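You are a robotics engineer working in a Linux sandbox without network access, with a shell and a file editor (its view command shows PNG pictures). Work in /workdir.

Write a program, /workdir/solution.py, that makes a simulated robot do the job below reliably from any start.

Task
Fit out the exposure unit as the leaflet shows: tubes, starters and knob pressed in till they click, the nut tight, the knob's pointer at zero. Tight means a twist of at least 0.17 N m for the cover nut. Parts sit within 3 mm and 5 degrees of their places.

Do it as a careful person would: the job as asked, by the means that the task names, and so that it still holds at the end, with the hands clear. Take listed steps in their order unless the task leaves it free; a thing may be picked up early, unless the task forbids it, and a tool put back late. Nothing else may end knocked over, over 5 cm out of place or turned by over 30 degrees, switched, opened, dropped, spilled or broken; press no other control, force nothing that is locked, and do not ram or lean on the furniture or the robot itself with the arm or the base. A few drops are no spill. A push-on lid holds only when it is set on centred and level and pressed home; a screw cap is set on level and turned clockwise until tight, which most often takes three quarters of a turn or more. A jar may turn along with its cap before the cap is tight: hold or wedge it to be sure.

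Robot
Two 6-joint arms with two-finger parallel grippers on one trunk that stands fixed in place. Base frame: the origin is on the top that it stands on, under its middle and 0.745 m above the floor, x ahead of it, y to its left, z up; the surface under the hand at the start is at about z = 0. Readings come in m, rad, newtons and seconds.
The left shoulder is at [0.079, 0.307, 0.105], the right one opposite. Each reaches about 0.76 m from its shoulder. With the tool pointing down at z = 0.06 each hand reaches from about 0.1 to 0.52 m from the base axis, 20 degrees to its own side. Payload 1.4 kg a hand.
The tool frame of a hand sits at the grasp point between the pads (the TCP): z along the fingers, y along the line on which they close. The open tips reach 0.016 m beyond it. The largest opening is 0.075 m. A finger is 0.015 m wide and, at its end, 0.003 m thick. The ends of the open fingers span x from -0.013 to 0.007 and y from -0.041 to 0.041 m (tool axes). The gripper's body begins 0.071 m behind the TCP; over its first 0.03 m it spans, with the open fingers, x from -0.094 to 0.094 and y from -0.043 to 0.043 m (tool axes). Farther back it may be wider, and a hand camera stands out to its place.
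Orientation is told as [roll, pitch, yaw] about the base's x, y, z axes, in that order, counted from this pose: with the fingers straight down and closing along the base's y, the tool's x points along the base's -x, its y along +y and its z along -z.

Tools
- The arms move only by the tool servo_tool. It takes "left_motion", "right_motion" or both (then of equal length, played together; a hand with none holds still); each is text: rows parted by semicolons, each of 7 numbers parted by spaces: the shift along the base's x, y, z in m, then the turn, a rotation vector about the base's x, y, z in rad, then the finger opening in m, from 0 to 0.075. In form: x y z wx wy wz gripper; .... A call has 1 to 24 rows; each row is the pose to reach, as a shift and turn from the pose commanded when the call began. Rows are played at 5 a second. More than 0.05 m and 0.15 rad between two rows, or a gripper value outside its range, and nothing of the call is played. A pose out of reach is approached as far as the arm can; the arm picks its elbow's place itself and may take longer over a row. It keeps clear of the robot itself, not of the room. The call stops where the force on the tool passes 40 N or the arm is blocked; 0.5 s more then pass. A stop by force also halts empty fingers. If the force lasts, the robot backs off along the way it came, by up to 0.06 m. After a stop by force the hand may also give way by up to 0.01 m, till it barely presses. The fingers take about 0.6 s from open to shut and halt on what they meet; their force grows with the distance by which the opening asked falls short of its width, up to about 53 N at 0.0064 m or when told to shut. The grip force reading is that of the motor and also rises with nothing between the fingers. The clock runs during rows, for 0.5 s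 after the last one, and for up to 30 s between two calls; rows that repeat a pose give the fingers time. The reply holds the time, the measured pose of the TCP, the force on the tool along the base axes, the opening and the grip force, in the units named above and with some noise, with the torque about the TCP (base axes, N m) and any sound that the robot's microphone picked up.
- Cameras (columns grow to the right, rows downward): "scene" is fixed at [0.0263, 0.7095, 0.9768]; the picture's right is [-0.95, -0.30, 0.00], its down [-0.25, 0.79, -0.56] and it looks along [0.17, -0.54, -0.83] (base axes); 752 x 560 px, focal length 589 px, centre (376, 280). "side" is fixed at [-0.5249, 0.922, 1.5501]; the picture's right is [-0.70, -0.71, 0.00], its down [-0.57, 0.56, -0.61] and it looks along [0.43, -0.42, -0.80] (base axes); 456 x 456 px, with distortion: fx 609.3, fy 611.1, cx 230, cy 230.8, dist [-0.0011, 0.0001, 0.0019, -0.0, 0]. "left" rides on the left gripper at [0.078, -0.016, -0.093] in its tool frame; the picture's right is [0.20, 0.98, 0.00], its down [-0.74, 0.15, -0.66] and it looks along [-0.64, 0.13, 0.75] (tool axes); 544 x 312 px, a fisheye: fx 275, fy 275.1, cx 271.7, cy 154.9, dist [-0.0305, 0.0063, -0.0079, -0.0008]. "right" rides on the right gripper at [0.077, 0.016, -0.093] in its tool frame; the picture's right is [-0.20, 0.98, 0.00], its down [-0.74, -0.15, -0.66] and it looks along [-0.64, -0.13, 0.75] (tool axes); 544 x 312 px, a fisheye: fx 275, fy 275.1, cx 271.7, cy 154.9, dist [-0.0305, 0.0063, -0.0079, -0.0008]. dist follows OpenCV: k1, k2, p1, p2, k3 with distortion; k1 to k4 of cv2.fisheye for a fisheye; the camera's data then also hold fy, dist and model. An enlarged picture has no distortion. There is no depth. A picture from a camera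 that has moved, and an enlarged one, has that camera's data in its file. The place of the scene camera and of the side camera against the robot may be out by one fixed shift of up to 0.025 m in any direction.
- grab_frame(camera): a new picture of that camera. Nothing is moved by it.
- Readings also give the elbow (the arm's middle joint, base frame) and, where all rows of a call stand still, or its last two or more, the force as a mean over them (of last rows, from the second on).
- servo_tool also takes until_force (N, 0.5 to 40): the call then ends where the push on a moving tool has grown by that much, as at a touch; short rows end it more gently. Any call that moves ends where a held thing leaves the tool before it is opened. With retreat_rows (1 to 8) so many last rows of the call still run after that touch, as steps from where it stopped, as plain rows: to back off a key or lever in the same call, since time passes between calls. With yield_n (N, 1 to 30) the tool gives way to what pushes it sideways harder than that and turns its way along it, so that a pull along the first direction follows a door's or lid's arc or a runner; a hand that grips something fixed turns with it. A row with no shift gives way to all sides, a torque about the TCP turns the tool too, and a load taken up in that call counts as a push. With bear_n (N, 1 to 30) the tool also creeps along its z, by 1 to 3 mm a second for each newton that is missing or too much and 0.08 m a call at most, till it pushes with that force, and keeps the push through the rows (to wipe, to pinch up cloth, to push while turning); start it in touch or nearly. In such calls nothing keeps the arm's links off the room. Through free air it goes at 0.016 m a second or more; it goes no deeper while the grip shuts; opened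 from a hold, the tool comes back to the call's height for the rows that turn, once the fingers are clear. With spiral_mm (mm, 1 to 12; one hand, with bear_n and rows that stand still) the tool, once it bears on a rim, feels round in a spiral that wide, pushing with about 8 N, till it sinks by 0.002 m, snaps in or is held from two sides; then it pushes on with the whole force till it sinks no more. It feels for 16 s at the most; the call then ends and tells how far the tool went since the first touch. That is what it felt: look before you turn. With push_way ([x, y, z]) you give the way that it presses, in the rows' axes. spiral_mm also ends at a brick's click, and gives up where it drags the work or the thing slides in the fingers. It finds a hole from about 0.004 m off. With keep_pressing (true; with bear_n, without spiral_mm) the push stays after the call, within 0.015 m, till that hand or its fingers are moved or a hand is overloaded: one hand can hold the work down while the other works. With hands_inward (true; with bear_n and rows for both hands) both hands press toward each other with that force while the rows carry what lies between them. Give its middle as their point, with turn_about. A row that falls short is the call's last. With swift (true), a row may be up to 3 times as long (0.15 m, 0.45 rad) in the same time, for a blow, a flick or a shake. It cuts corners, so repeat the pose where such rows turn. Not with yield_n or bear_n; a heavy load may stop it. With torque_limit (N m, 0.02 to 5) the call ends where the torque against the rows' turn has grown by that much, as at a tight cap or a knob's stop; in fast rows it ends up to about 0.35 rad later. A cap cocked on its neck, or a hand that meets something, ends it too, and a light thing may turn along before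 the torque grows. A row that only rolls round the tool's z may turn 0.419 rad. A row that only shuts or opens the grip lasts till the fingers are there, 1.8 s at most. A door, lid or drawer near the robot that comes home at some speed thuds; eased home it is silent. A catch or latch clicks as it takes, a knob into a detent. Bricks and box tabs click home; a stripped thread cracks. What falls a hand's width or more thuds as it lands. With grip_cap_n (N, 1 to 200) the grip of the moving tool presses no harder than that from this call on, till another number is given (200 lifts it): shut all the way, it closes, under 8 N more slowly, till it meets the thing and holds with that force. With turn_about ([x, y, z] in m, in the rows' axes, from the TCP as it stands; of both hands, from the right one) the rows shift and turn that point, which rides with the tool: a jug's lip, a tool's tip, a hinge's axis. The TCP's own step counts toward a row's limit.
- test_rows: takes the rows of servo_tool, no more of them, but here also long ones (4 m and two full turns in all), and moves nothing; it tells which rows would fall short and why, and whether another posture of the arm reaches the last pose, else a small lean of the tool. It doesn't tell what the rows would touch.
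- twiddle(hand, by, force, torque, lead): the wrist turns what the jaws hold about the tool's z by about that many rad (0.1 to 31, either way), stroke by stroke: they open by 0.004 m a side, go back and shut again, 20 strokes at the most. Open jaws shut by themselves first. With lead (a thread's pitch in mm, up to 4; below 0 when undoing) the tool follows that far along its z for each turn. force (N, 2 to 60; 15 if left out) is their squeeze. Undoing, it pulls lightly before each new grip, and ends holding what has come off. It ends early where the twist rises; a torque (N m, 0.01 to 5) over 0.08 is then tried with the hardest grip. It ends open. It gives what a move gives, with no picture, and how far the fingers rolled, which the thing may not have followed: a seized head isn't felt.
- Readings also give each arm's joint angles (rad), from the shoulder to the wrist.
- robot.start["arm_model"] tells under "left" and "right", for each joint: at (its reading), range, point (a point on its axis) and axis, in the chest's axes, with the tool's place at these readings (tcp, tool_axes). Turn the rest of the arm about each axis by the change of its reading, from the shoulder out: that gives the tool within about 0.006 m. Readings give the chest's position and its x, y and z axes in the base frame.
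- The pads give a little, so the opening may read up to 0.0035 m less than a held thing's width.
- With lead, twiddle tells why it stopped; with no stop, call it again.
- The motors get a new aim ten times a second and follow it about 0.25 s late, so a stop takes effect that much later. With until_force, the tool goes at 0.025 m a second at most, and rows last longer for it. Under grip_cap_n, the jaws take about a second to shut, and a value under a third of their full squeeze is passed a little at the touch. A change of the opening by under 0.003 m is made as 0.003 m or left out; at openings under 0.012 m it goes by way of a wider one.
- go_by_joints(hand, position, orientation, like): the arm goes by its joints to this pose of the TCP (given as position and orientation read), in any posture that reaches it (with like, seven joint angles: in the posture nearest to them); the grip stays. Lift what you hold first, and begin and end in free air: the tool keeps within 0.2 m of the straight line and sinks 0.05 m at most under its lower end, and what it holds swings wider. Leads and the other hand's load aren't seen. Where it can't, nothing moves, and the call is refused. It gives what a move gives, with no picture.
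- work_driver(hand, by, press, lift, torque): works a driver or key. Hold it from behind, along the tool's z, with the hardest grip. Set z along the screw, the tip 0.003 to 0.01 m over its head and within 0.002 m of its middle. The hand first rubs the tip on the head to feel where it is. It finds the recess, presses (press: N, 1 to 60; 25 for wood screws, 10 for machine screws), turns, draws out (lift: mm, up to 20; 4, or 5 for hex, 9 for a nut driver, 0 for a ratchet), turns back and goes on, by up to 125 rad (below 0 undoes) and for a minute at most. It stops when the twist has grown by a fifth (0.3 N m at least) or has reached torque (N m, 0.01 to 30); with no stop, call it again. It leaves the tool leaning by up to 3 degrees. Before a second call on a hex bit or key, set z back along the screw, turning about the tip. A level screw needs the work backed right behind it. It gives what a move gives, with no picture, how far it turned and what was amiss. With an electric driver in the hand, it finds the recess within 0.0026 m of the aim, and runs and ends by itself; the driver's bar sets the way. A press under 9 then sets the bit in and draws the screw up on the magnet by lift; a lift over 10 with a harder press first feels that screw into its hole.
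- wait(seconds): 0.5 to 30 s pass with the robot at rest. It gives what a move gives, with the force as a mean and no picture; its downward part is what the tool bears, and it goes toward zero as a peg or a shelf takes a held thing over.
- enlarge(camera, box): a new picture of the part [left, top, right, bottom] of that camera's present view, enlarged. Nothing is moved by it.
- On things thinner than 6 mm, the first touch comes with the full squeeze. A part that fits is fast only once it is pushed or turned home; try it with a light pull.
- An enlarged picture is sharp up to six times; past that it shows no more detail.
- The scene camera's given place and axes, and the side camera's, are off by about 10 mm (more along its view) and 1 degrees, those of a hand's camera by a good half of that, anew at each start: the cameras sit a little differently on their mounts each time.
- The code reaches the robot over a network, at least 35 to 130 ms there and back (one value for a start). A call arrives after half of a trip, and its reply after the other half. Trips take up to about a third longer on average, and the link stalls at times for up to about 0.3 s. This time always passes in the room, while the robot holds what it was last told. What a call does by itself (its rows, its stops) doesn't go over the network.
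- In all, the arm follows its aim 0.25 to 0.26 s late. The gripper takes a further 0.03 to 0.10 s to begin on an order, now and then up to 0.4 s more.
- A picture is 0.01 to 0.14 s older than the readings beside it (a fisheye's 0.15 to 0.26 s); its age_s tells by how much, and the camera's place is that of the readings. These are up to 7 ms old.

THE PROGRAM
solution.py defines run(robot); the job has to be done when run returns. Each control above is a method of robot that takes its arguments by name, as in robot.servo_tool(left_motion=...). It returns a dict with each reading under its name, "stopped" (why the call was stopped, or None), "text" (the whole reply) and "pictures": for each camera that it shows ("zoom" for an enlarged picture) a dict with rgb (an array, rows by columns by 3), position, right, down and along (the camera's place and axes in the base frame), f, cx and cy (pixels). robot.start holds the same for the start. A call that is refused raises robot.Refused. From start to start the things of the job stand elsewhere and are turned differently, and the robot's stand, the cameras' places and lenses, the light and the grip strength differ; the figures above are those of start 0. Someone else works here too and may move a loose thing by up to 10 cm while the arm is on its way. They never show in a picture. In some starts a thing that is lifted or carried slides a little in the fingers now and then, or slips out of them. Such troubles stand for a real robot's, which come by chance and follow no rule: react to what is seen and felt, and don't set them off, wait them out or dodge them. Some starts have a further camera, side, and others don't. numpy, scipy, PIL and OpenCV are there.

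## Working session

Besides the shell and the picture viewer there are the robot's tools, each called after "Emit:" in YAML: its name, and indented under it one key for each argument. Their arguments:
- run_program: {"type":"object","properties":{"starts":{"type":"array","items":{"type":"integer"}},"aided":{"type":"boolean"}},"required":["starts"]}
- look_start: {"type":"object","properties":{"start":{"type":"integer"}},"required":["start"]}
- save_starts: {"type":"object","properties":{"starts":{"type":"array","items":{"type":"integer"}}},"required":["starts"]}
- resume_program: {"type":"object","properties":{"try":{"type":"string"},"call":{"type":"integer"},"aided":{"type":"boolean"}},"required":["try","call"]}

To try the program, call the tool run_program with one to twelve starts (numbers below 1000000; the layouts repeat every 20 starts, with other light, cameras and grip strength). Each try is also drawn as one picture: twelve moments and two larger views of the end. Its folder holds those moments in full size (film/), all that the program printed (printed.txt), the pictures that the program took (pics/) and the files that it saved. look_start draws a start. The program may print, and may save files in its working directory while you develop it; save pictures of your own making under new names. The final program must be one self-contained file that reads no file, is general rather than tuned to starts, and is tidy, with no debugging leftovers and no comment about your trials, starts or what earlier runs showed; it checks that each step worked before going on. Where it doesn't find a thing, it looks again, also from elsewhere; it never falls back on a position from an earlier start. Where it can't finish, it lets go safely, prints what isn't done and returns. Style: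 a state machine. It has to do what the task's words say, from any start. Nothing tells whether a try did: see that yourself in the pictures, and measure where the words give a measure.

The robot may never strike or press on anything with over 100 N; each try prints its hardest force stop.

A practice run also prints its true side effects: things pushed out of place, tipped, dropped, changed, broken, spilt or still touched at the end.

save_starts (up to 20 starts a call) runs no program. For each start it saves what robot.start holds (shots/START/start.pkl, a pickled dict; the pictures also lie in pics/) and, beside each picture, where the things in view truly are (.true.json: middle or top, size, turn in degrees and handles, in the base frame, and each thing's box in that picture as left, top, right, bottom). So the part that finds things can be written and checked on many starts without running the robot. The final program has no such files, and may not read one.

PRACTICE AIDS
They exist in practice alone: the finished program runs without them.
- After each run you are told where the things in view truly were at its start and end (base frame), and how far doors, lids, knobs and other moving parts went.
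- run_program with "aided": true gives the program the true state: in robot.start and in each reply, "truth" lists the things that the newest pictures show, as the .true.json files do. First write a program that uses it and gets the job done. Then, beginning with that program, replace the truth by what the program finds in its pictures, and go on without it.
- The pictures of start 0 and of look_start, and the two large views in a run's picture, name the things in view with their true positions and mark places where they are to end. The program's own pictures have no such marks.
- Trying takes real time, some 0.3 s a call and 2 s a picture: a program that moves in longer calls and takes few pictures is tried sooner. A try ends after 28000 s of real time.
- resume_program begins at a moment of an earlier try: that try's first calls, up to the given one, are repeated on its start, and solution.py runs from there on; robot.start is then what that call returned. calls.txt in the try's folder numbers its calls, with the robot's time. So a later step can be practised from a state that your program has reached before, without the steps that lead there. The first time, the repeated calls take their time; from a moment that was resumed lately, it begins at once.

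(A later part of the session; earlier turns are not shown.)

View /workdir/pics/m.png

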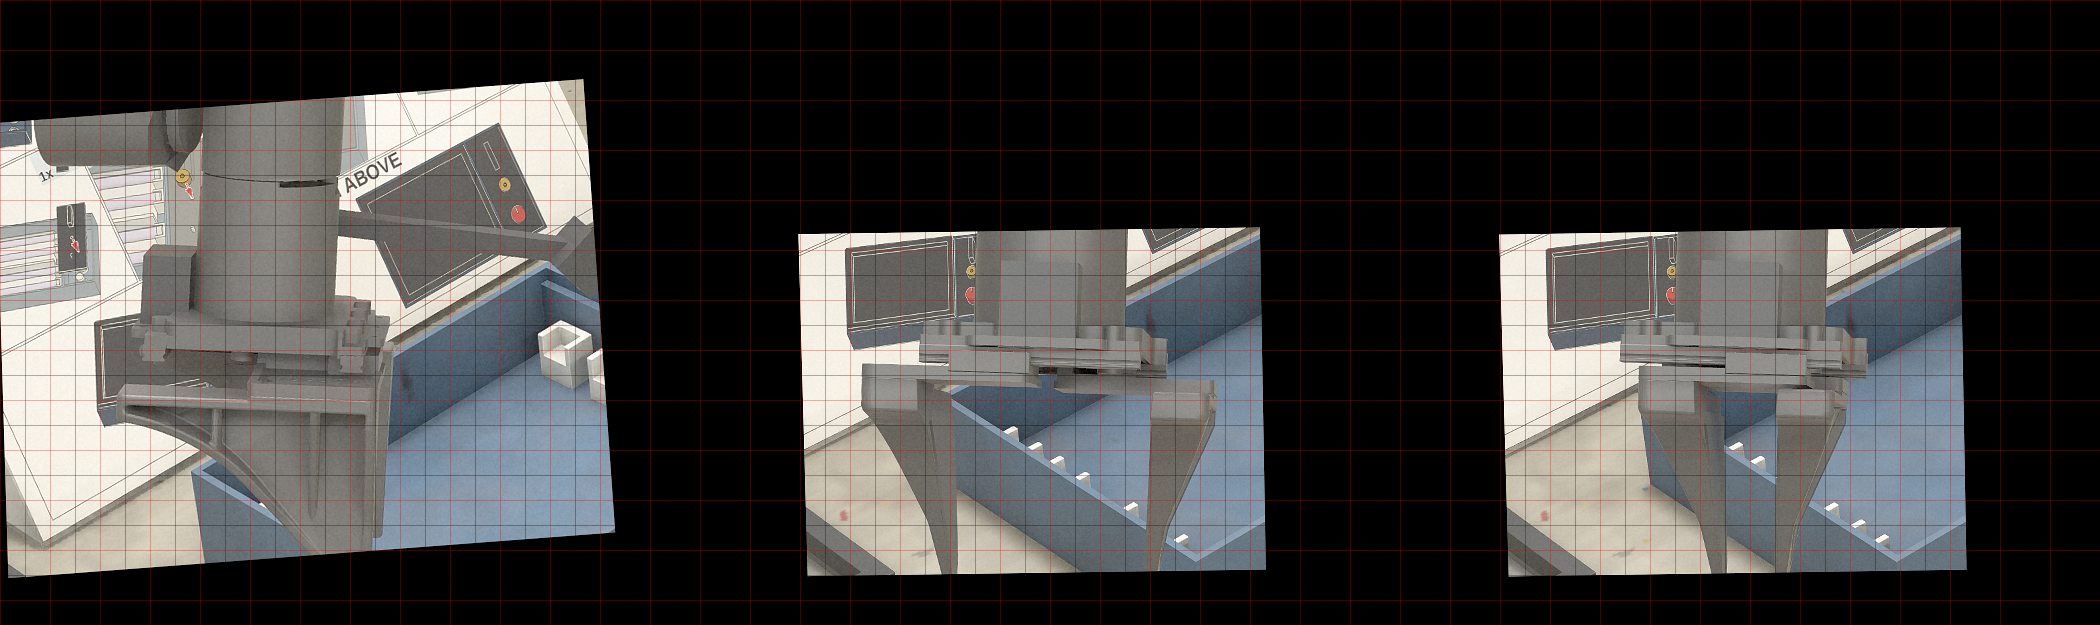

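```bash
cd /workdir && ls && wc -l src/*.py *.py
```

```text
calib_unit.py
calib_unit2.py
calib_views.pkl
devlib.py
err1.py
err2.py
err3.py
exp1.py
exp2.py
exp3.py
exp4.py
mont.py
pics
runs
shots
solution.py
src
start0
   86 src/a_base.py
  253 src/b_vision.py
   43 src/dev.py
   36 src/kin.py
   34 calib_unit.py
   38 calib_unit2.py
   23 devlib.py
   34 err1.py
   16 err2.py
   42 err3.py
   24 exp1.py
   33 exp2.py
   34 exp3.py
   19 exp4.py
   14 mont.py
   98 solution.py
  827 total
```

```bash
cd /workdir && cat src/a_base.py src/b_vision.py
```

```text
import copy
import itertools

import cv2
import numpy as np
from scipy import ndimage
from scipy.spatial.transform import Rotation

# ---------------------------------------------------------------- rigid motions

DEG = np.pi / 180
EX, EY, EZ = np.eye(3)
DOWN = np.diag([-1.0, 1.0, -1.0])
norm = np.linalg.norm


def rot(v):
    return cv2.Rodrigues(np.asarray(v, float))[0]


def rotvec(R):
    return Rotation.from_matrix(R).as_rotvec()


def unit(v):
    return v / (norm(v, axis=-1, keepdims=True) + 1e-12)


def wrap(angle, period=2 * np.pi):
    return (angle + period / 2) % period - period / 2


def pose(p=(0, 0, 0), R=None, yaw=0.0):
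    T = np.eye(4)
    T[:3, :3] = rot(EZ * yaw) if R is None else R
    T[:3, 3] = p
    return T


def inv(T):
    return pose(-T[:3, :3].T @ T[:3, 3], T[:3, :3].T)


def apply(T, P):
    return np.asarray(P, float) @ T[:3, :3].T + T[:3, 3]


def moved(T, shift=(0, 0, 0), turn=(0, 0, 0)):
    """T shifted, and turned about its own origin, along the axes of the outer frame."""
    return pose(T[:3, 3] + shift, rot(turn) @ T[:3, :3])


def gap(A, B):
    """The shift and turn that take pose B to pose A."""
    return np.r_[A[:3, 3] - B[:3, 3], rotvec(A[:3, :3] @ B[:3, :3].T)]


def yaw_of(T):
    return np.arctan2(T[1, 0], T[0, 0])


def squared_up(R):
    u, _, v = np.linalg.svd(R)
    return u @ v


def turn_onto(a, b):
    """The shortest rotation that takes direction a to direction b."""
    axis = np.cross(a, b)
    return rot(unit(axis) * np.arctan2(norm(axis), a @ b))


def spread(shift, turn, R=np.eye(3)):
    """Covariance of a pose from its deviations (m, degrees) along the axes R."""
    S = np.r_[np.broadcast_to(shift, 3), np.broadcast_to(turn, 3) * DEG]
    B = np.kron(np.eye(2), R)
    return B @ np.diag(S ** 2) @ B.T


def lever(arm):
    """Maps a shift and turn at one point to those of a point that lies `arm` from it."""
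    B = np.eye(6)
    B[:3, 3:] = np.cross(np.eye(3), arm).T
    return B


# ---------------------------------------------------------------- pictures and model fitting

GROUND, BLUE, WHITE, BLACK, STEEL, GREEN, RED, BRASS, VIOLET, HAND = range(10)
PAINT = np.array([(150, 138, 118), (65, 90, 125), (235, 230, 222), (50, 50, 50), (150, 148, 145), (45, 140, 75),
                  (205, 40, 40), (175, 125, 25), (180, 165, 220), (50, 50, 50)], float)
CHANNELS = np.array([[1 / 3, 1 / 3, 1 / 3], [-1, 0, 1], [-0.6, 1.2, -0.6]])


class View:
    """A picture with its camera. `T` is the camera's pose as far as it is known."""

    def __init__(self, picture):
        self.rgb = np.asarray(picture["rgb"])
        axes = np.array([picture["right"], picture["down"], picture["along"]], float).T
        self.T = pose(picture["position"], squared_up(axes))
        self.f = np.array([picture["f"], picture.get("fy", picture["f"])], float)
        self.c = np.array([picture["cx"], picture["cy"]], float) - 0.5
        self.k = np.array(picture["dist"], float) if picture.get("model") == "fisheye" else None
        self.size = np.array(self.rgb.shape[1::-1])
        self.channels = (self.rgb.astype(np.float32) @ CHANNELS.T).astype(np.float32)
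        self.cover = []
        self.slopes = {}

    def bend(self, angle):
        return angle * (1 + sum(k * angle ** (2 * i + 2) for i, k in enumerate(self.k)))

    def project(self, P):
        X = (P - self.T[:3, 3]) @ self.T[:3, :3]
        if self.k is None:
            return X[..., :2] / np.maximum(X[..., 2:], 1e-4) * self.f + self.c
        r = norm(X[..., :2], axis=-1, keepdims=True) + 1e-12
        return X[..., :2] / r * self.bend(np.minimum(np.arctan2(r, X[..., 2:]), 1.4)) * self.f + self.c

    def rays(self, uv):
        m = (np.asarray(uv, float) - self.c) / self.f
        if self.k is not None:
            r = norm(m, axis=-1, keepdims=True) + 1e-12
            angles = np.linspace(0, 1.4, 200)
            m = m / r * np.tan(np.interp(r, self.bend(angles), angles))
        return unit(np.concatenate([m, np.ones_like(m[..., :1])], -1)) @ self.T[:3, :3].T

    def on_level(self, uv, z):
        """Where the rays through these pixels meet the level plane at height z."""
        d = self.rays(uv)
        return self.T[:3, 3] + d * ((z - self.T[2, 3]) / np.minimum(d[..., 2:], -1e-3))

    def inside(self, uv, margin=3):
        ok = np.all((uv >= margin) & (uv <= self.size - 1 - margin), axis=-1)
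        if self.k is not None:
            ok &= norm((uv - self.c) / self.f, axis=-1) < 0.98
        return ok

    def pixel_size(self, p):
        return norm(p - self.T[:3, 3]) / self.f[0]

    def slope(self, blur):
        """Colour gradients (rows, columns, direction, channel), scaled to read as the height of a step."""
        if blur not in self.slopes:
            soft = cv2.GaussianBlur(self.channels, (0, 0), blur)
            both = [cv2.Sobel(soft, cv2.CV_32F, dx, 1 - dx, ksize=1) for dx in (1, 0)]
            self.slopes = {blur: np.stack(both, 2) * (1.25 * blur)}
        return self.slopes[blur]


class Shape:
    """A rigid model: boxes (x0, x1, y0, y1, z0, z1, paint) and rounds along z (x, y, r, bore, z0, z1, paint)."""

    def __init__(self, boxes=(), rounds=()):
        self.boxes = np.array(boxes, float).reshape(-1, 7)
        self.rounds = np.array(rounds, float).reshape(-1, 7)
        self.lo = np.minimum(self.boxes[:, 0:6:2], self.boxes[:, 1:6:2])
        self.hi = np.maximum(self.boxes[:, 0:6:2], self.boxes[:, 1:6:2])

    def cast(self, eye, d):
        """Depth, paint and surface normal that the rays d from eye meet first."""
        depth, paint, normal = np.full(len(d), np.inf), np.zeros(len(d), int), np.zeros_like(d)
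        d = np.where(np.abs(d) < 1e-9, 1e-9, d)
        rows = np.arange(len(d))

        def take(t, valid, colour, n):
            nearer = valid & (t > 0) & (t < depth)
            depth[nearer], paint[nearer], normal[nearer] = t[nearer], colour, n[nearer]

        for lo, hi, colour in zip(self.lo, self.hi, self.boxes[:, 6]):
            a, b = (lo - eye) / d, (hi - eye) / d
            enter = np.minimum(a, b)
            face = enter.argmax(1)
            t = enter[rows, face]
            take(t, t <= np.maximum(a, b).min(1), colour, -np.sign(d) * np.eye(3)[face])
        for x, y, r, bore, z0, z1, colour in self.rounds:
            e = eye[:2] - (x, y)
            a, b = (d[:, :2] ** 2).sum(1), d[:, :2] @ e
            for radius, side in ((r, 1), (bore, -1))[:1 + (bore > 0)]:
                root = b * b - a * (e @ e - radius ** 2)
                t = (-b - side * np.sqrt(np.abs(root))) / a
                z = eye[2] + t * d[:, 2]
                n = np.c_[side * (e + t[:, None] * d[:, :2]) / radius, np.zeros(len(d))]
                take(t, (root > 0) & (z > z0) & (z < z1), colour, n)
            t = (np.where(d[:, 2] < 0, z1, z0) - eye[2]) / d[:, 2]
            off = norm(e + t[:, None] * d[:, :2], axis=1)
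            take(t, (off < r) & (off >= bore), colour, -np.sign(d) * EZ)
        return depth, paint, normal

    def edges(self, eye, step):
        """Points, about `step` apart, and directions on all that may show as an edge from eye."""
        P, D = [], []

        def line(a, b):
            n = int(np.clip(round(norm(b - a) / step), 0, 60))
            P.append(a + np.outer((np.arange(n) + 0.5) / max(n, 1), b - a))
            D.append(np.tile(unit(b - a), (n, 1)))

        for lo, hi in zip(self.lo, self.hi):
            for k, i, j in itertools.product(range(3), (0, 1), (0, 1)):
                a = np.where(np.roll([0, i, j], k), hi, lo)
                line(a, a + np.eye(3)[k] * (hi - lo))
        for x, y, r, bore, z0, z1, _ in self.rounds:
            for radius, z in itertools.product((r, bore)[:1 + (bore > 0)], (z0, z1)):
                a = np.linspace(0, 2 * np.pi, int(np.clip(2 * np.pi * radius / step, 8, 48)), endpoint=False)
                P.append(np.c_[x + radius * np.cos(a), y + radius * np.sin(a), np.full(len(a), z)])
                D.append(np.c_[-np.sin(a), np.cos(a), 0 * a])
            e = eye[:2] - (x, y)
            for side in (-1, 1) if norm(e) > r else ():
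                a = np.arctan2(e[1], e[0]) + side * np.arccos(r / norm(e))
                foot = np.array([x + r * np.cos(a), y + r * np.sin(a), z0])
                line(foot, foot + EZ * (z1 - z0))
        return np.vstack(P), np.vstack(D)


def cast_all(bodies, eye, d):
    depth, paint, normal = np.full(len(d), np.inf), np.zeros(len(d), int), np.tile(EZ, (len(d), 1))
    for shape, T in bodies:
        t, colour, n = shape.cast(apply(inv(T), eye), d @ T[:3, :3])
        nearer = t < depth
        depth[nearer], paint[nearer], normal[nearer] = t[nearer], colour[nearer], n[nearer] @ T[:3, :3].T
    return depth, paint, normal


class Outline:
    """The edge points of a shape that a view shows, with the change of colour to expect across each."""

    def __init__(self, view, shape, T, others=(), spacing=7, clip=True):
        eye = view.T[:3, 3]
        P, D = shape.edges(apply(inv(T), eye), spacing * view.pixel_size(T[:3, 3]))
        W = apply(T, P)
        uv = view.project(W)
        along = (view.project(W + 1e-4 * D @ T[:3, :3].T) - uv) / 1e-4
        reach = norm(W - eye, axis=1)
        keep = ((W - eye) @ view.T[:3, 2] > 0.02) & (norm(along, axis=1) * reach > 0.25 * view.f[0])
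        self.total = int(keep.sum())
        if clip:
            keep &= view.inside(uv)
        P, uv, reach, n = P[keep], uv[keep], reach[keep], unit(along[keep]) @ [[0, 1], [-1, 0]]
        bodies = [(shape, T), *others, *view.cover]
        (ta, pa, na), (tb, pb, nb) = (cast_all(bodies, eye, view.rays(uv + s * n)) for s in (-0.3, 0.3))
        slack = 2.5 * reach / view.f[0]
        seen = (np.abs(np.minimum(ta, tb) - reach) < slack) & (pa != HAND) & (pb != HAND)
        deep = np.abs(np.minimum(ta, 9) - np.minimum(tb, 9)) > 4 * slack
        keep = seen & ((pa != pb) | ((na * nb).sum(1) < 0.6) | deep)
        _, first = np.unique(np.round(P * 5000), axis=0, return_index=True)
        keep &= np.isin(np.arange(len(P)), first)
        self.view, self.P, self.n = view, P[keep], n[keep]
        pa, pb, na, nb = pa[keep], pb[keep], na[keep], nb[keep]
        a, b = (PAINT[p] * (0.55 + 0.45 * np.maximum(m[:, 2:], 0)) @ CHANNELS.T for p, m in ((pa, na), (pb, nb)))
        change = b - a
        vague = ((pa == GROUND) | (pb == GROUND)) & (pa != BLACK) & (pb != BLACK)
        change[vague, 0] *= 0.25
        self.signed = (norm(change, axis=1) > 28) & (pa != STEEL) & (pb != STEEL) & ((pa != pb) | (pa == WHITE))
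        self.change = unit(change)
        self.weight = np.where(self.signed, 1.0, 0.6)

    def response(self, step):
        """How much the colour steps (points, ..., channel) look like each point's edge, from 0 to 1."""
        extra = (slice(None),) + (None,) * (step.ndim - 2)
        size = np.where(self.signed[extra], np.maximum((step * self.change[extra]).sum(-1), 0), norm(step, axis=-1))
        return size ** 2 / (size ** 2 + np.where(self.signed, 22.0, 14.0)[extra] ** 2), size

    def score(self, T, shifts, blur):
        """The mean response with the shape at T moved by each of the shifts."""
        uv = self.view.project(apply(T, self.P)[:, None] + shifts[None])
        u, v = np.moveaxis(np.clip(np.rint(uv), 0, self.view.size - 1).astype(int), -1, 0)
        slope = self.view.slope(blur)[v, u]
        step = slope[:, :, 0] * self.n[:, :1, None] + slope[:, :, 1] * self.n[:, 1:, None]
        good = np.where(self.view.inside(uv), self.response(step)[0], 0.25)
        return self.weight @ good / max(self.weight.sum(), 8)

    def candidates(self, T, width):
        """Edges found across each point within `width` pixels: their offsets and strengths."""
        uv = self.view.project(apply(T, self.P))
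        s = np.arange(-width - 2.0, width + 2.1, 0.5)
        across = uv[:, None] + s[None, :, None] * self.n[:, None]
        tangent = (self.n @ [[0, -1], [1, 0]])[:, None]
        colour = sum(cv2.remap(self.view.channels, (across + t * tangent).astype(np.float32), None, cv2.INTER_LINEAR,
                               borderMode=cv2.BORDER_REPLICATE) for t in (-2, -1, 0, 1, 2)) / 5
        good, size = self.response(ndimage.gaussian_filter1d(colour, 1.6, axis=1, order=1) * 6.0)
        left, middle, right = size[:, :-2], size[:, 1:-1], size[:, 2:]
        peak = (middle > left) & (middle >= right)
        offset = s[1:-1] + 0.25 * (left - right) / np.where(peak, left - 2 * middle + right, -1e9)
        return offset, np.where(peak, good[:, 1:-1], 0)

    def jacobian(self, T):
        W = apply(T, self.P)
        uv = self.view.project(W)
        push = np.stack([((self.view.project(W + 1e-5 * e) - uv) * self.n).sum(1) / 1e-5 for e in np.eye(3)], 1)
        return np.c_[push, np.cross(W - T[:3, 3], push)]


class Fit:
    """A shape's pose refined on the edges in some views, from a guess T with covariance `prior`."""

    def __init__(self, views, shape, T, prior, others=(), widths=(12, 6, 3, 1.5, 1), spacing=7, centre=None):
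        belief = np.linalg.inv(prior + 1e-12 * np.eye(6))
        centre = T if centre is None else centre
        self.T, self.cov, self.support, self.points = T, prior, 0.0, 0
        for width in widths:
            outlines = [o for o in (Outline(v, shape, self.T, others, spacing) for v in views) if len(o.P)]
            if not outlines:
                self.support, self.points = 0.0, 0
                return
            found = [o.candidates(self.T, int(np.ceil(2.5 * width))) for o in outlines]
            offset, strength = (np.vstack(part) for part in zip(*found))
            J = np.vstack([o.jacobian(self.T) for o in outlines])
            weight = np.concatenate([o.weight for o in outlines])
            drift, step = gap(self.T, centre), np.zeros(6)
            for sigma in width * np.array([1, 1, 0.8, 0.8, 0.6, 0.6]):
                near = strength * np.exp(-0.5 * ((offset - (J @ step)[:, None]) / sigma) ** 2)
                sure = near.sum(1)
                target = (near * offset).sum(1) / (sure + 1e-9)
                w = weight * sure / (sure + 0.25) / (sigma + 0.5) ** 2 * min(1.0, 80 / len(J))
                H = J.T @ (J * w[:, None]) + belief
                step = np.linalg.solve(H, J.T @ (w * target) - belief @ drift)
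            self.T, self.cov = moved(self.T, step[:3], step[3:]), np.linalg.inv(H)
            close = strength * np.exp(-0.5 * ((offset - (J @ step)[:, None]) / 1.5) ** 2)
            self.support, self.points = float(weight @ close.max(1) / weight.sum()), len(J)


def search(view, shape, poses, shifts, blur, others=(), keep=1, spacing=10):
    """The best few of all poses combined with all shifts, each with its score."""
    found = []
    for T in poses:
        outline = Outline(view, shape, T, others, spacing, clip=False)
        if len(outline.P):
            scores = np.concatenate([outline.score(T, part, blur) for part in np.array_split(shifts, 1 + len(shifts) // 800)])
            found.append((scores.max(), moved(T, shifts[scores.argmax()])))
    return sorted(found, key=lambda entry: -entry[0])[:keep]


def grid(reach, step, a=EX, b=EY):
    """Shifts that fill a disc in the plane of a and b."""
    ticks = np.arange(-np.ceil(reach / step), np.ceil(reach / step) + 1) * step
    return np.array([u * a + v * b for u in ticks for v in ticks if np.hypot(u, v) <= reach + step / 2])
```

```bash
cd /workdir && cat src/kin.py src/dev.py devlib.py err3.py
```

```text
import numpy as np
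from scipy.spatial.transform import Rotation
DOWN = np.diag([-1.0, 1.0, -1.0])
def rot(v): return Rotation.from_rotvec(np.asarray(v, float)).as_matrix()
def rotvec(R): return Rotation.from_matrix(R).as_rotvec()
def rz(a): return rot([0,0,a])
def ry(a): return rot([0,a,0])
def rx(a): return rot([a,0,0])
def from_rpy(o): return Rotation.from_euler('xyz', o).as_matrix() @ DOWN
def to_rpy(R): return Rotation.from_matrix(R @ DOWN).as_euler('xyz')
J=[0,1,3,4,5,6]
class Kin:
    def __init__(s, m, chest):
        s.P=np.array(m['point'])[J]+chest; A=np.array(m['axis'])[J]; s.A=A/np.linalg.norm(A,axis=1)[:,None]
        s.at=np.array(m['at'])[J]; s.lim=np.array(m['range'])[J]
        s.tcp=np.array(m['tcp'])+chest
        u,_,v=np.linalg.svd(np.array(m['tool_axes']).T); s.R=u@v
    def fk(s,q,jac=False):
        R=np.eye(3);t=np.zeros(3);Ps=[];As=[]
        Rs=Rotation.from_rotvec(s.A*(np.asarray(q)-s.at)[:,None]).as_matrix()
        for i in range(6):
            Ps.append(R@s.P[i]+t);As.append(R@s.A[i])
            t=R@(s.P[i]-Rs[i]@s.P[i])+t;R=R@Rs[i]
        p=R@s.tcp+t;R=R@s.R
        if not jac: return p,R
        Ps=np.array(Ps);As=np.array(As)
        return p,R,np.vstack([np.cross(As,p-Ps).T,As.T]),Ps,As
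    def ik(s,p,R,q=None,n=60):
        q=s.at.copy() if q is None else np.array(q,float)
        for k in range(n):
            pp,RR,Jm,_,_=s.fk(q,True)
            e=np.r_[p-pp,0.2*rotvec(R@RR.T)];Jm[3:]*=0.2
            if np.linalg.norm(e)<1e-5:break
            dq=np.linalg.solve(Jm.T@Jm+1e-4*np.eye(6),Jm.T@e)
            q=np.clip(q+dq*min(1,0.4/np.abs(dq).max()),s.lim[:,0],s.lim[:,1])
        return q,np.linalg.norm(e)
import pickle
np.set_printoptions(precision=4,suppress=True,linewidth=160)
class Dev:
    def __init__(s, robot):
        s.robot=robot; s.r=dict(robot.start); s.log=[]; s.n=0
        s.truth=robot.start.get('truth')
        s.grip={h:min(0.075,s.r[h+'_grip_width']) for h in ('left','right')}
    def call(s,name,**kw):
        r=getattr(s.robot,name)(**kw); s.n+=1
        s.r.update(r)
        e={k:v for k,v in r.items() if k!='pictures'}; e['call']=name; e['args']=kw; e['n']=s.n
        e['pictures']={c:{a:b for a,b in p.items() if a!='rgb'} for c,p in r.get('pictures',{}).items()}
        e['state']={k:v for k,v in s.r.items() if k.startswith(('left','right'))}
        s.log.append(e)
        return r
    def save(s): pickle.dump(s.log,open('log.pkl','wb'))
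    def pose(s,h): return np.array(s.r[h+'_position']),from_rpy(s.r[h+'_orientation'])
    def shift(s,h,d,w=(0,0,0),grip=None,step=0.04,astep=0.13,hold=1,quiet=False,**kw):
        d=np.array(d,float);w=np.array(w,float)
        if grip is not None: s.grip[h]=grip
        n=max(1,int(np.ceil(max(np.linalg.norm(d)/step,np.linalg.norm(w)/astep))))
        rows=[np.r_[d*k/n,w*k/n,s.grip[h]] for k in list(range(1,n+1))+[n]*hold][:24]
        r=s.call('servo_tool',**{h+'_motion':';'.join(' '.join('%.5f'%x for x in row) for row in rows)},**kw)
        if not quiet: s.show(h,r)
        return r
    def show(s,h,r):
        extra=[l for l in r['text'].split('\n') if not l.startswith(('t:','left_','right_','chest','left joints','right joints'))]
        print(s.n,'t',r['t'],h,r[h+'_position'],r[h+'_orientation'],'F',r[h+'_wrist_force'],'T',r[h+'_wrist_torque'],'g',r[h+'_grip_width'],r[h+'_grip_force'],r['stopped'] or '',*extra)
    def goto(s,h,p,R,it=1,**kw):
        for k in range(it):
            pp,RR=s.pose(h)
            r=s.shift(h,np.array(p)-pp,rotvec(R@RR.T),**kw)
        return r
    def zoom(s,cam,c,half):
        return s.call('enlarge',camera=cam,box=[int(c[0]-half[0]),int(c[1]-half[1]),int(c[0]+half[0]),int(c[1]+half[1])])
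    def zoom_at(s,cam,X,half):
        p=s.robot.start['pictures'][cam]
        d=np.array(X)-p['position']
        u=p['f']*(d@p['right'])/(d@p['along'])+p['cx'];v=p['f']*(d@p['down'])/(d@p['along'])+p['cy']
        H,W=p['rgb'].shape[:2]
        return s.zoom(cam,(np.clip(u,half[0],W-half[0]),np.clip(v,half[1],H-half[1])),half)
    def thing(s,name): return [t for t in s.truth if t['name']==name]
def T(yaw=0,tilt=0,side=0): return rz(np.radians(yaw))@ry(-np.radians(tilt))@rx(np.radians(side))@DOWN
import sys, json, pickle, glob, os, time
for _f in sorted(glob.glob('/workdir/src/[a-z]_*.py')):
    exec(compile(open(_f).read(),_f,'exec'))
from PIL import Image
np.set_printoptions(precision=4,suppress=True,linewidth=170)
def load(f):
    f=f.replace('.png','')
    j=json.load(open(f+'.json')); j['rgb']=np.array(Image.open(f+'.png').convert('RGB')); return View(j)
def overlay(view, bodies, scale=1, spacing=3, others=()):
    im=cv2.resize(view.rgb,None,fx=scale,fy=scale,interpolation=cv2.INTER_CUBIC)
    for k,(sh,T) in enumerate(bodies):
        o=Outline(view,sh,T,[b for i,b in enumerate(bodies) if i!=k]+list(others),spacing)
        for (u,v),s in zip((view.project(apply(T,o.P))+0.5)*scale-0.5,o.signed):
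            cv2.circle(im,(int(round(u)),int(round(v))),0 if scale<2 else 1,(255,0,255) if s else (255,255,0),-1)
    return im
def sheet(ims,out,cols=2,labels=None):
    h=max(i.shape[0] for i in ims);w=max(i.shape[1] for i in ims)
    M=np.zeros((h*((len(ims)+cols-1)//cols),w*cols,3),np.uint8)
    for k,i in enumerate(ims):
        i=np.ascontiguousarray(i)
        if labels: cv2.putText(i,str(labels[k]),(4,14),cv2.FONT_HERSHEY_SIMPLEX,0.45,(255,255,0),1)
        M[(k//cols)*h:(k//cols)*h+i.shape[0],(k%cols)*w:(k%cols)*w+i.shape[1]]=i
    Image.fromarray(M).save(out)
exec(open('/workdir/devlib.py').read())
sys.path.insert(0,'src'); import kin
from scipy.optimize import least_squares
data=pickle.load(open('calib_views.pkl','rb'))
for run,s in (('004_start0',0),('004_start9',9)):
  st=pickle.load(open(f'shots/{s}/start.pkl','rb')); log=pickle.load(open(f'runs/{run}/log.pkl','rb'))
  for h in ('left','right'):
    K=kin.Kin(st['arm_model'][h],np.array(st['chest position']))
    cmd=pose(st[h+'_position'],kin.from_rpy(st[h+'_orientation'])); cmds={}
    for e in log:
        if h+'_motion' in e['args']:
            row=np.array(e['args'][h+'_motion'].split(';')[-1].split(),float); cmd=moved(cmd,row[:3],row[3:6])
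        cmds[e['n']]=cmd
    rows=[]
    for (r,f,e,U),T in data:
        if r!=run or e['args']['camera']!=h: continue
        v=load(f); S=e['state']
        tool=pose(S[h+'_position'],kin.from_rpy(S[h+'_orientation']))
        if not rows: Ms=[]
        Ms.append(inv(tool)@v.T)
        C=pose(U)@inv(T); rows.append([v.T,C@v.T,np.array(S[h+'_joint angles'])[kin.J],cmds[e['n']],tool])
    M=pose(np.mean([m[:3,3] for m in Ms],0),squared_up(np.mean([m[:3,:3] for m in Ms],0)))
    if run=='004_start0': print(h,'M',repr(M))
    D=[]
    for cam,true,q,cmd,tool0 in rows:
        tool=cam@inv(M)
        q,_=K.ik(tool[:3,3],tool[:3,:3],q); qc,_=K.ik(cmd[:3,3],cmd[:3,:3],q)
        p,R,Jm,Ps,As=K.fk(q,True)
        masses=[(1.0,(Ps[1]+Ps[2])/2,1),(0.9,(Ps[2]+Ps[3])/2,2),(0.45,Ps[3],2),(0.4,Ps[4],3),(0.9,Ps[5]+0.05*R[:,2],5)]
        tau=np.array([sum(As[i]@np.cross(c-Ps[i],[0,0,-9.8*m]) for m,c,j in masses if j>=i) for i in range(6)])
        D.append((q,np.clip((qc-q)/[.003,.012,.012,.012,.012,.012],-1,1),tau,true))
    print(run,h)
    def model(x,d,mode):
        q,sg,tau,_=d
        dq=x[:6]+x[12:18]*tau+(x[24:30]*sg if mode>0 else 0)+(x[30:36]*np.tanh(tau/.05) if mode>1 else 0)
        p,R=K.fk(q+dq)
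        return pose(x[18:21],rot(x[21:24]))@pose(p,R)@M@pose(x[6:9],rot(x[9:12]))
    for mode in (0,1,2):
        def res(x): return np.r_[np.concatenate([gap(d[3],model(x,d,mode))*[1,1,1,.2,.2,.2]/.0003 for d in D]),x[:6]/.04,x[6:9]/.004,x[9:12]/.007,x[12:18]/[.001,.002,.003,.02,.02,.001],x[18:21]/.006,x[21:24]/.015,x[24:]/.01]
        s_=least_squares(res,np.zeros(36)); x=s_.x; E=np.array([gap(d[3],model(x,d,mode)) for d in D])
        print(' mode',mode,'rms',E.std(0)*1000)
        if mode: print('   dq',x[:6],'mount',x[6:12],'\n   comp',x[12:18],'base',x[18:24],'\n   play',x[24:30],x[30:])
```

View /workdir/start0/pics/000_scene.png

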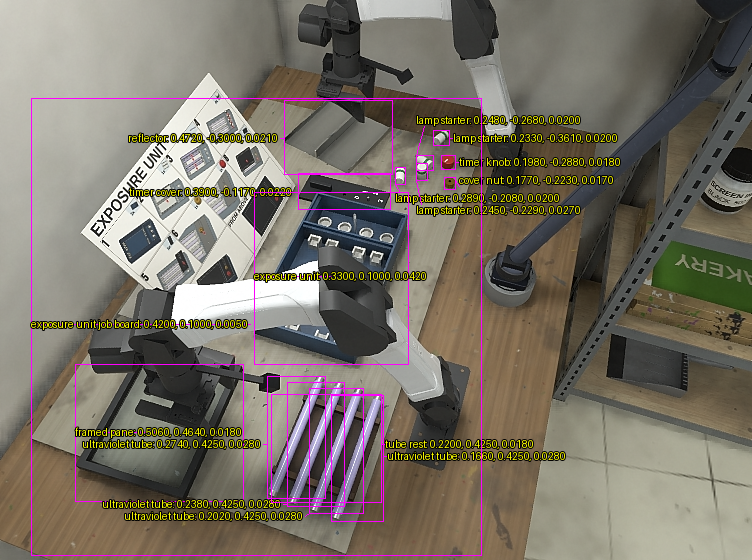

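```bash
cd /workdir && ls runs runs/*/pics | head -150; cat calib_unit.py; cat shots/0/pics/000_scene.true.json | head -60
```

```text
runs:
002_start2
003_start10
004_start0
004_start9
005_start5
006_start16

runs/002_start2/pics:
000_left.json
000_left.png
000_right.json
000_right.png
000_scene.json
000_scene.png
000_side.json
000_side.png
002_scene.json
002_scene.png
003_zoom.json
003_zoom.png
004_zoom.json
004_zoom.png
005_zoom.json
005_zoom.png
006_zoom.json
006_zoom.png
007_zoom.json
007_zoom.png
008_zoom.json
008_zoom.png
009_zoom.json
009_zoom.png
010_zoom.json
010_zoom.png
011_zoom.json
011_zoom.png

runs/003_start10/pics:
000_left.json
000_left.png
000_right.json
000_right.png
000_scene.json
000_scene.png
000_side.json
000_side.png
004_zoom.json
004_zoom.png
005_zoom.json
005_zoom.png
006_zoom.json
006_zoom.png
007_zoom.json
007_zoom.png
008_zoom.json
008_zoom.png
009_zoom.json
009_zoom.png
010_zoom.json
010_zoom.png
011_zoom.json
011_zoom.png
012_zoom.json
012_zoom.png
013_zoom.json
013_zoom.png
014_zoom.json
014_zoom.png
015_zoom.json
015_zoom.png
016_zoom.json
016_zoom.png
020_left.json
020_left.png
021_zoom.json
021_zoom.png
022_zoom.json
022_zoom.png
023_zoom.json
023_zoom.png
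024_zoom.json
024_zoom.png
028_right.json
028_right.png
029_zoom.json
029_zoom.png

runs/004_start0/pics:
000_left.json
000_left.png
000_right.json
000_right.png
000_scene.json
000_scene.png
000_side.json
000_side.png
003_zoom.json
003_zoom.png
006_zoom.json
006_zoom.png
008_zoom.json
008_zoom.png
010_zoom.json
010_zoom.png
013_zoom.json
013_zoom.png
015_zoom.json
015_zoom.png
017_zoom.json
017_zoom.png
020_zoom.json
020_zoom.png
022_zoom.json
022_zoom.png
025_zoom.json
025_zoom.png
027_zoom.json
027_zoom.png
029_zoom.json
029_zoom.png
032_zoom.json
032_zoom.png
034_zoom.json
034_zoom.png
036_zoom.json
036_zoom.png
039_zoom.json
039_zoom.png
042_left.json
042_left.png
045_zoom.json
045_zoom.png
047_zoom.json
047_zoom.png
049_zoom.json
049_zoom.png
052_zoom.json
052_zoom.png
054_zoom.json
054_zoom.png
056_zoom.json
056_zoom.png
059_zoom.json
059_zoom.png
061_zoom.json
061_zoom.png
063_zoom.json
063_zoom.png
066_zoom.json
exec(open('/workdir/devlib.py').read())
from scipy.optimize import least_squares
P0=dict(H=0.0545,t=0.004,fl=0.004,d0=-0.0793,d1=-0.0833,lw=0.005,lz=0.0465,cw=0.008,cz=0.0494,hx1=0.029,hx2=0.067,hw=0.0117,hin=0.0077,hy0=0.094,hy1=0.112,hyi=0.107,hz=0.028,hf=0.018,yc=0.041,sy=-0.1223,s1=0.024,s2=0.070,sr=0.0145,sb=0.011,sz=0.014,sf=0.007,pr=0.003,pz=0.066)
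def make(p):
    globals().update(p)
    b=[(-.1,.1,-.165,.165,0,fl,BLUE)]
    for s in (-1,1):
        b+=[(s*.1,s*(.1-t),-.165,.165,0,H,BLUE),(-.1,.1,s*.165,s*(.165-t),0,H,BLUE),(s*(.1-t),s*(.1-t-cw),d1,-.165+t,fl,cz,BLUE)]
    b+=[(-.1+t,.1-t,d0,d1,fl,H,BLUE),(-.1+t,.1-t,d0,d0+lw,fl,lz,BLUE),(-.1+t,.1-t,.165-t,.165-t-lw,fl,lz,BLUE)]
    for x in (-hx2,-hx1,hx1,hx2):
        for s in (-1,1):
            b+=[(x-hw,x+hw,yc+s*hy0,yc+s*hy1,fl,hf,WHITE),(x-hw,x+hw,yc+s*hyi,yc+s*hy1,fl,hz,WHITE)]
            b+=[(x+k*hin,x+k*hw,yc+s*hy0,yc+s*hy1,fl,hz,WHITE) for k in (-1,1)]
    r=[(0,sy,pr,0,fl,pz,STEEL)]
    for x in (-s2,-s1,s1,s2): r+=[(x,sy,sr,sb,fl,sz,WHITE),(x,sy,sb,0,fl,sf,WHITE)]
    return Shape(b,r)
sets=[([load(f'runs/003_start10/pics/{n:03d}_zoom') for n in (4,5,6,7,8,9,12)],pose((.38,.05,.009))),
      ([load(f'runs/002_start2/pics/{n:03d}_zoom') for n in (7,8,9,3)],pose((.38,.15,.009))),
      ([load(f'runs/003_start10/pics/{n:03d}_zoom') for n in (22,)],pose((.38,.05,.009))),
      ([load(f'runs/003_start10/pics/{n:03d}_zoom') for n in (29,)],pose((.38,.05,.009)))]
if __name__=='__main__':
    S=make(P0); Ts=[];ims=[]
    for views,T in sets:
        v=views[-1] if len(views)!=4 else views[1]
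        t0=time.time()
        px=v.pixel_size(T[:3,3])
        best=search(v,S,[moved(T,turn=v.T[:3,2]*a*DEG) for a in (-4,-2,0,2,4)],grid(0.04,3*px,v.T[:3,0],v.T[:3,1]),3,keep=2,spacing=16)
        t1=time.time()
        fits=[Fit(views,S,b[1],spread(0.02,3)) for b in best]
        f=max(fits,key=lambda f:f.support)
        print([b[0] for b in best],[f.support for f in fits],f.points,gap(f.T,T),t1-t0,time.time()-t1); Ts.append(f.T)
        ims.append(overlay(v,[(S,f.T)]))
    pickle.dump(Ts,open('/tmp/Ts.pkl','wb'))
    sheet(ims,'pics/m.png')
{"time_s": 0.0, "things": [{"name": "reflector", "centre": [0.472, -0.3, 0.021], "size": [0.185, 0.189, 0.024], "yaw": -106.0, "tilt": 0, "foot_top_z": [0.009, 0.033], "box": [284, 100, 392, 174]}, {"name": "timer cover", "centre": [0.39, -0.117, 0.022], "size": [0.076, 0.19, 0.026], "yaw": -90.0, "tilt": 0, "foot_top_z": [0.009, 0.035], "box": [298, 173, 390, 209]}, {"name": "framed pane", "centre": [0.506, 0.464, 0.018], "size": [0.238, 0.19, 0.018], "yaw": -87.0, "tilt": 0, "foot_top_z": [0.009, 0.027], "box": [75, 364, 243, 501]}, {"name": "cover nut", "centre": [0.177, -0.223, 0.017], "size": [0.024, 0.024, 0.016], "yaw": 39.0, "tilt": 0, "foot_top_z": [0.009, 0.025], "box": [444, 177, 455, 189]}, {"name": "timer knob", "centre": [0.198, -0.288, 0.018], "size": [0.03, 0.03, 0.018], "yaw": -22.0, "tilt": 0, "foot_top_z": [0.009, 0.027], "box": [441, 155, 455, 169]}, {"name": "ultraviolet tube", "centre": [0.166, 0.425, 0.028], "size": [0.212, 0.015, 0.015], "yaw": -90.0, "tilt": 0, "foot_top_z": [0.02, 0.036], "box": [331, 395, 383, 521]}, {"name": "lamp starter", "centre": [0.289, -0.208, 0.02], "size": [0.021, 0.021, 0.035], "yaw": -168.0, "tilt": 90, "foot_top_z": [0.007, 0.032], "box": [395, 167, 405, 184]}, {"name": "ultraviolet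 tube", "centre": [0.202, 0.425, 0.028], "size": [0.212, 0.015, 0.015], "yaw": -90.0, "tilt": 0, "foot_top_z": [0.02, 0.036], "box": [309, 388, 363, 513]}, {"name": "lamp starter", "centre": [0.245, -0.229, 0.027], "size": [0.021, 0.021, 0.035], "yaw": -90.0, "tilt": 0, "foot_top_z": [0.009, 0.044], "box": [416, 163, 427, 180]}, {"name": "ultraviolet tube", "centre": [0.238, 0.425, 0.028], "size": [0.212, 0.015, 0.015], "yaw": -90.0, "tilt": 0, "foot_top_z": [0.02, 0.036], "box": [287, 382, 344, 506]}, {"name": "lamp starter", "centre": [0.248, -0.268, 0.02], "size": [0.021, 0.021, 0.035], "yaw": -114.0, "tilt": 90, "foot_top_z": [0.007, 0.032], "box": [416, 155, 433, 170]}, {"name": "ultraviolet tube", "centre": [0.274, 0.425, 0.028], "size": [0.212, 0.015, 0.015], "yaw": -90.0, "tilt": 0, "foot_top_z": [0.02, 0.036], "box": [267, 376, 325, 498]}, {"name": "lamp starter", "centre": [0.233, -0.361, 0.02], "size": [0.021, 0.021, 0.035], "yaw": 162.0, "tilt": 91, "foot_top_z": [0.007, 0.032], "box": [433, 130, 449, 145]}, {"name": "tube rest", "centre": [0.22, 0.425, 0.018], "size": [0.14, 0.14, 0.018], "yaw": -90.0, "tilt": 0, "foot_top_z": [0.009, 0.027], "box": [271, 394, 381, 502]}, {"name": "exposure unit job board", "centre": [0.42, 0.1, 0.005], "size": [0.94, 0.57, 0.009], "yaw": -90.0, "tilt": 0, "foot_top_z": [0.0, 0.009], "box": [31, 98, 481, 555]}, {"name": "exposure unit", "centre": [0.33, 0.1, 0.042], "size": [0.33, 0.2, 0.066], "yaw": -90.0, "tilt": 0, "foot_top_z": [0.009, 0.075], "box": [254, 192, 408, 364]}]}
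```

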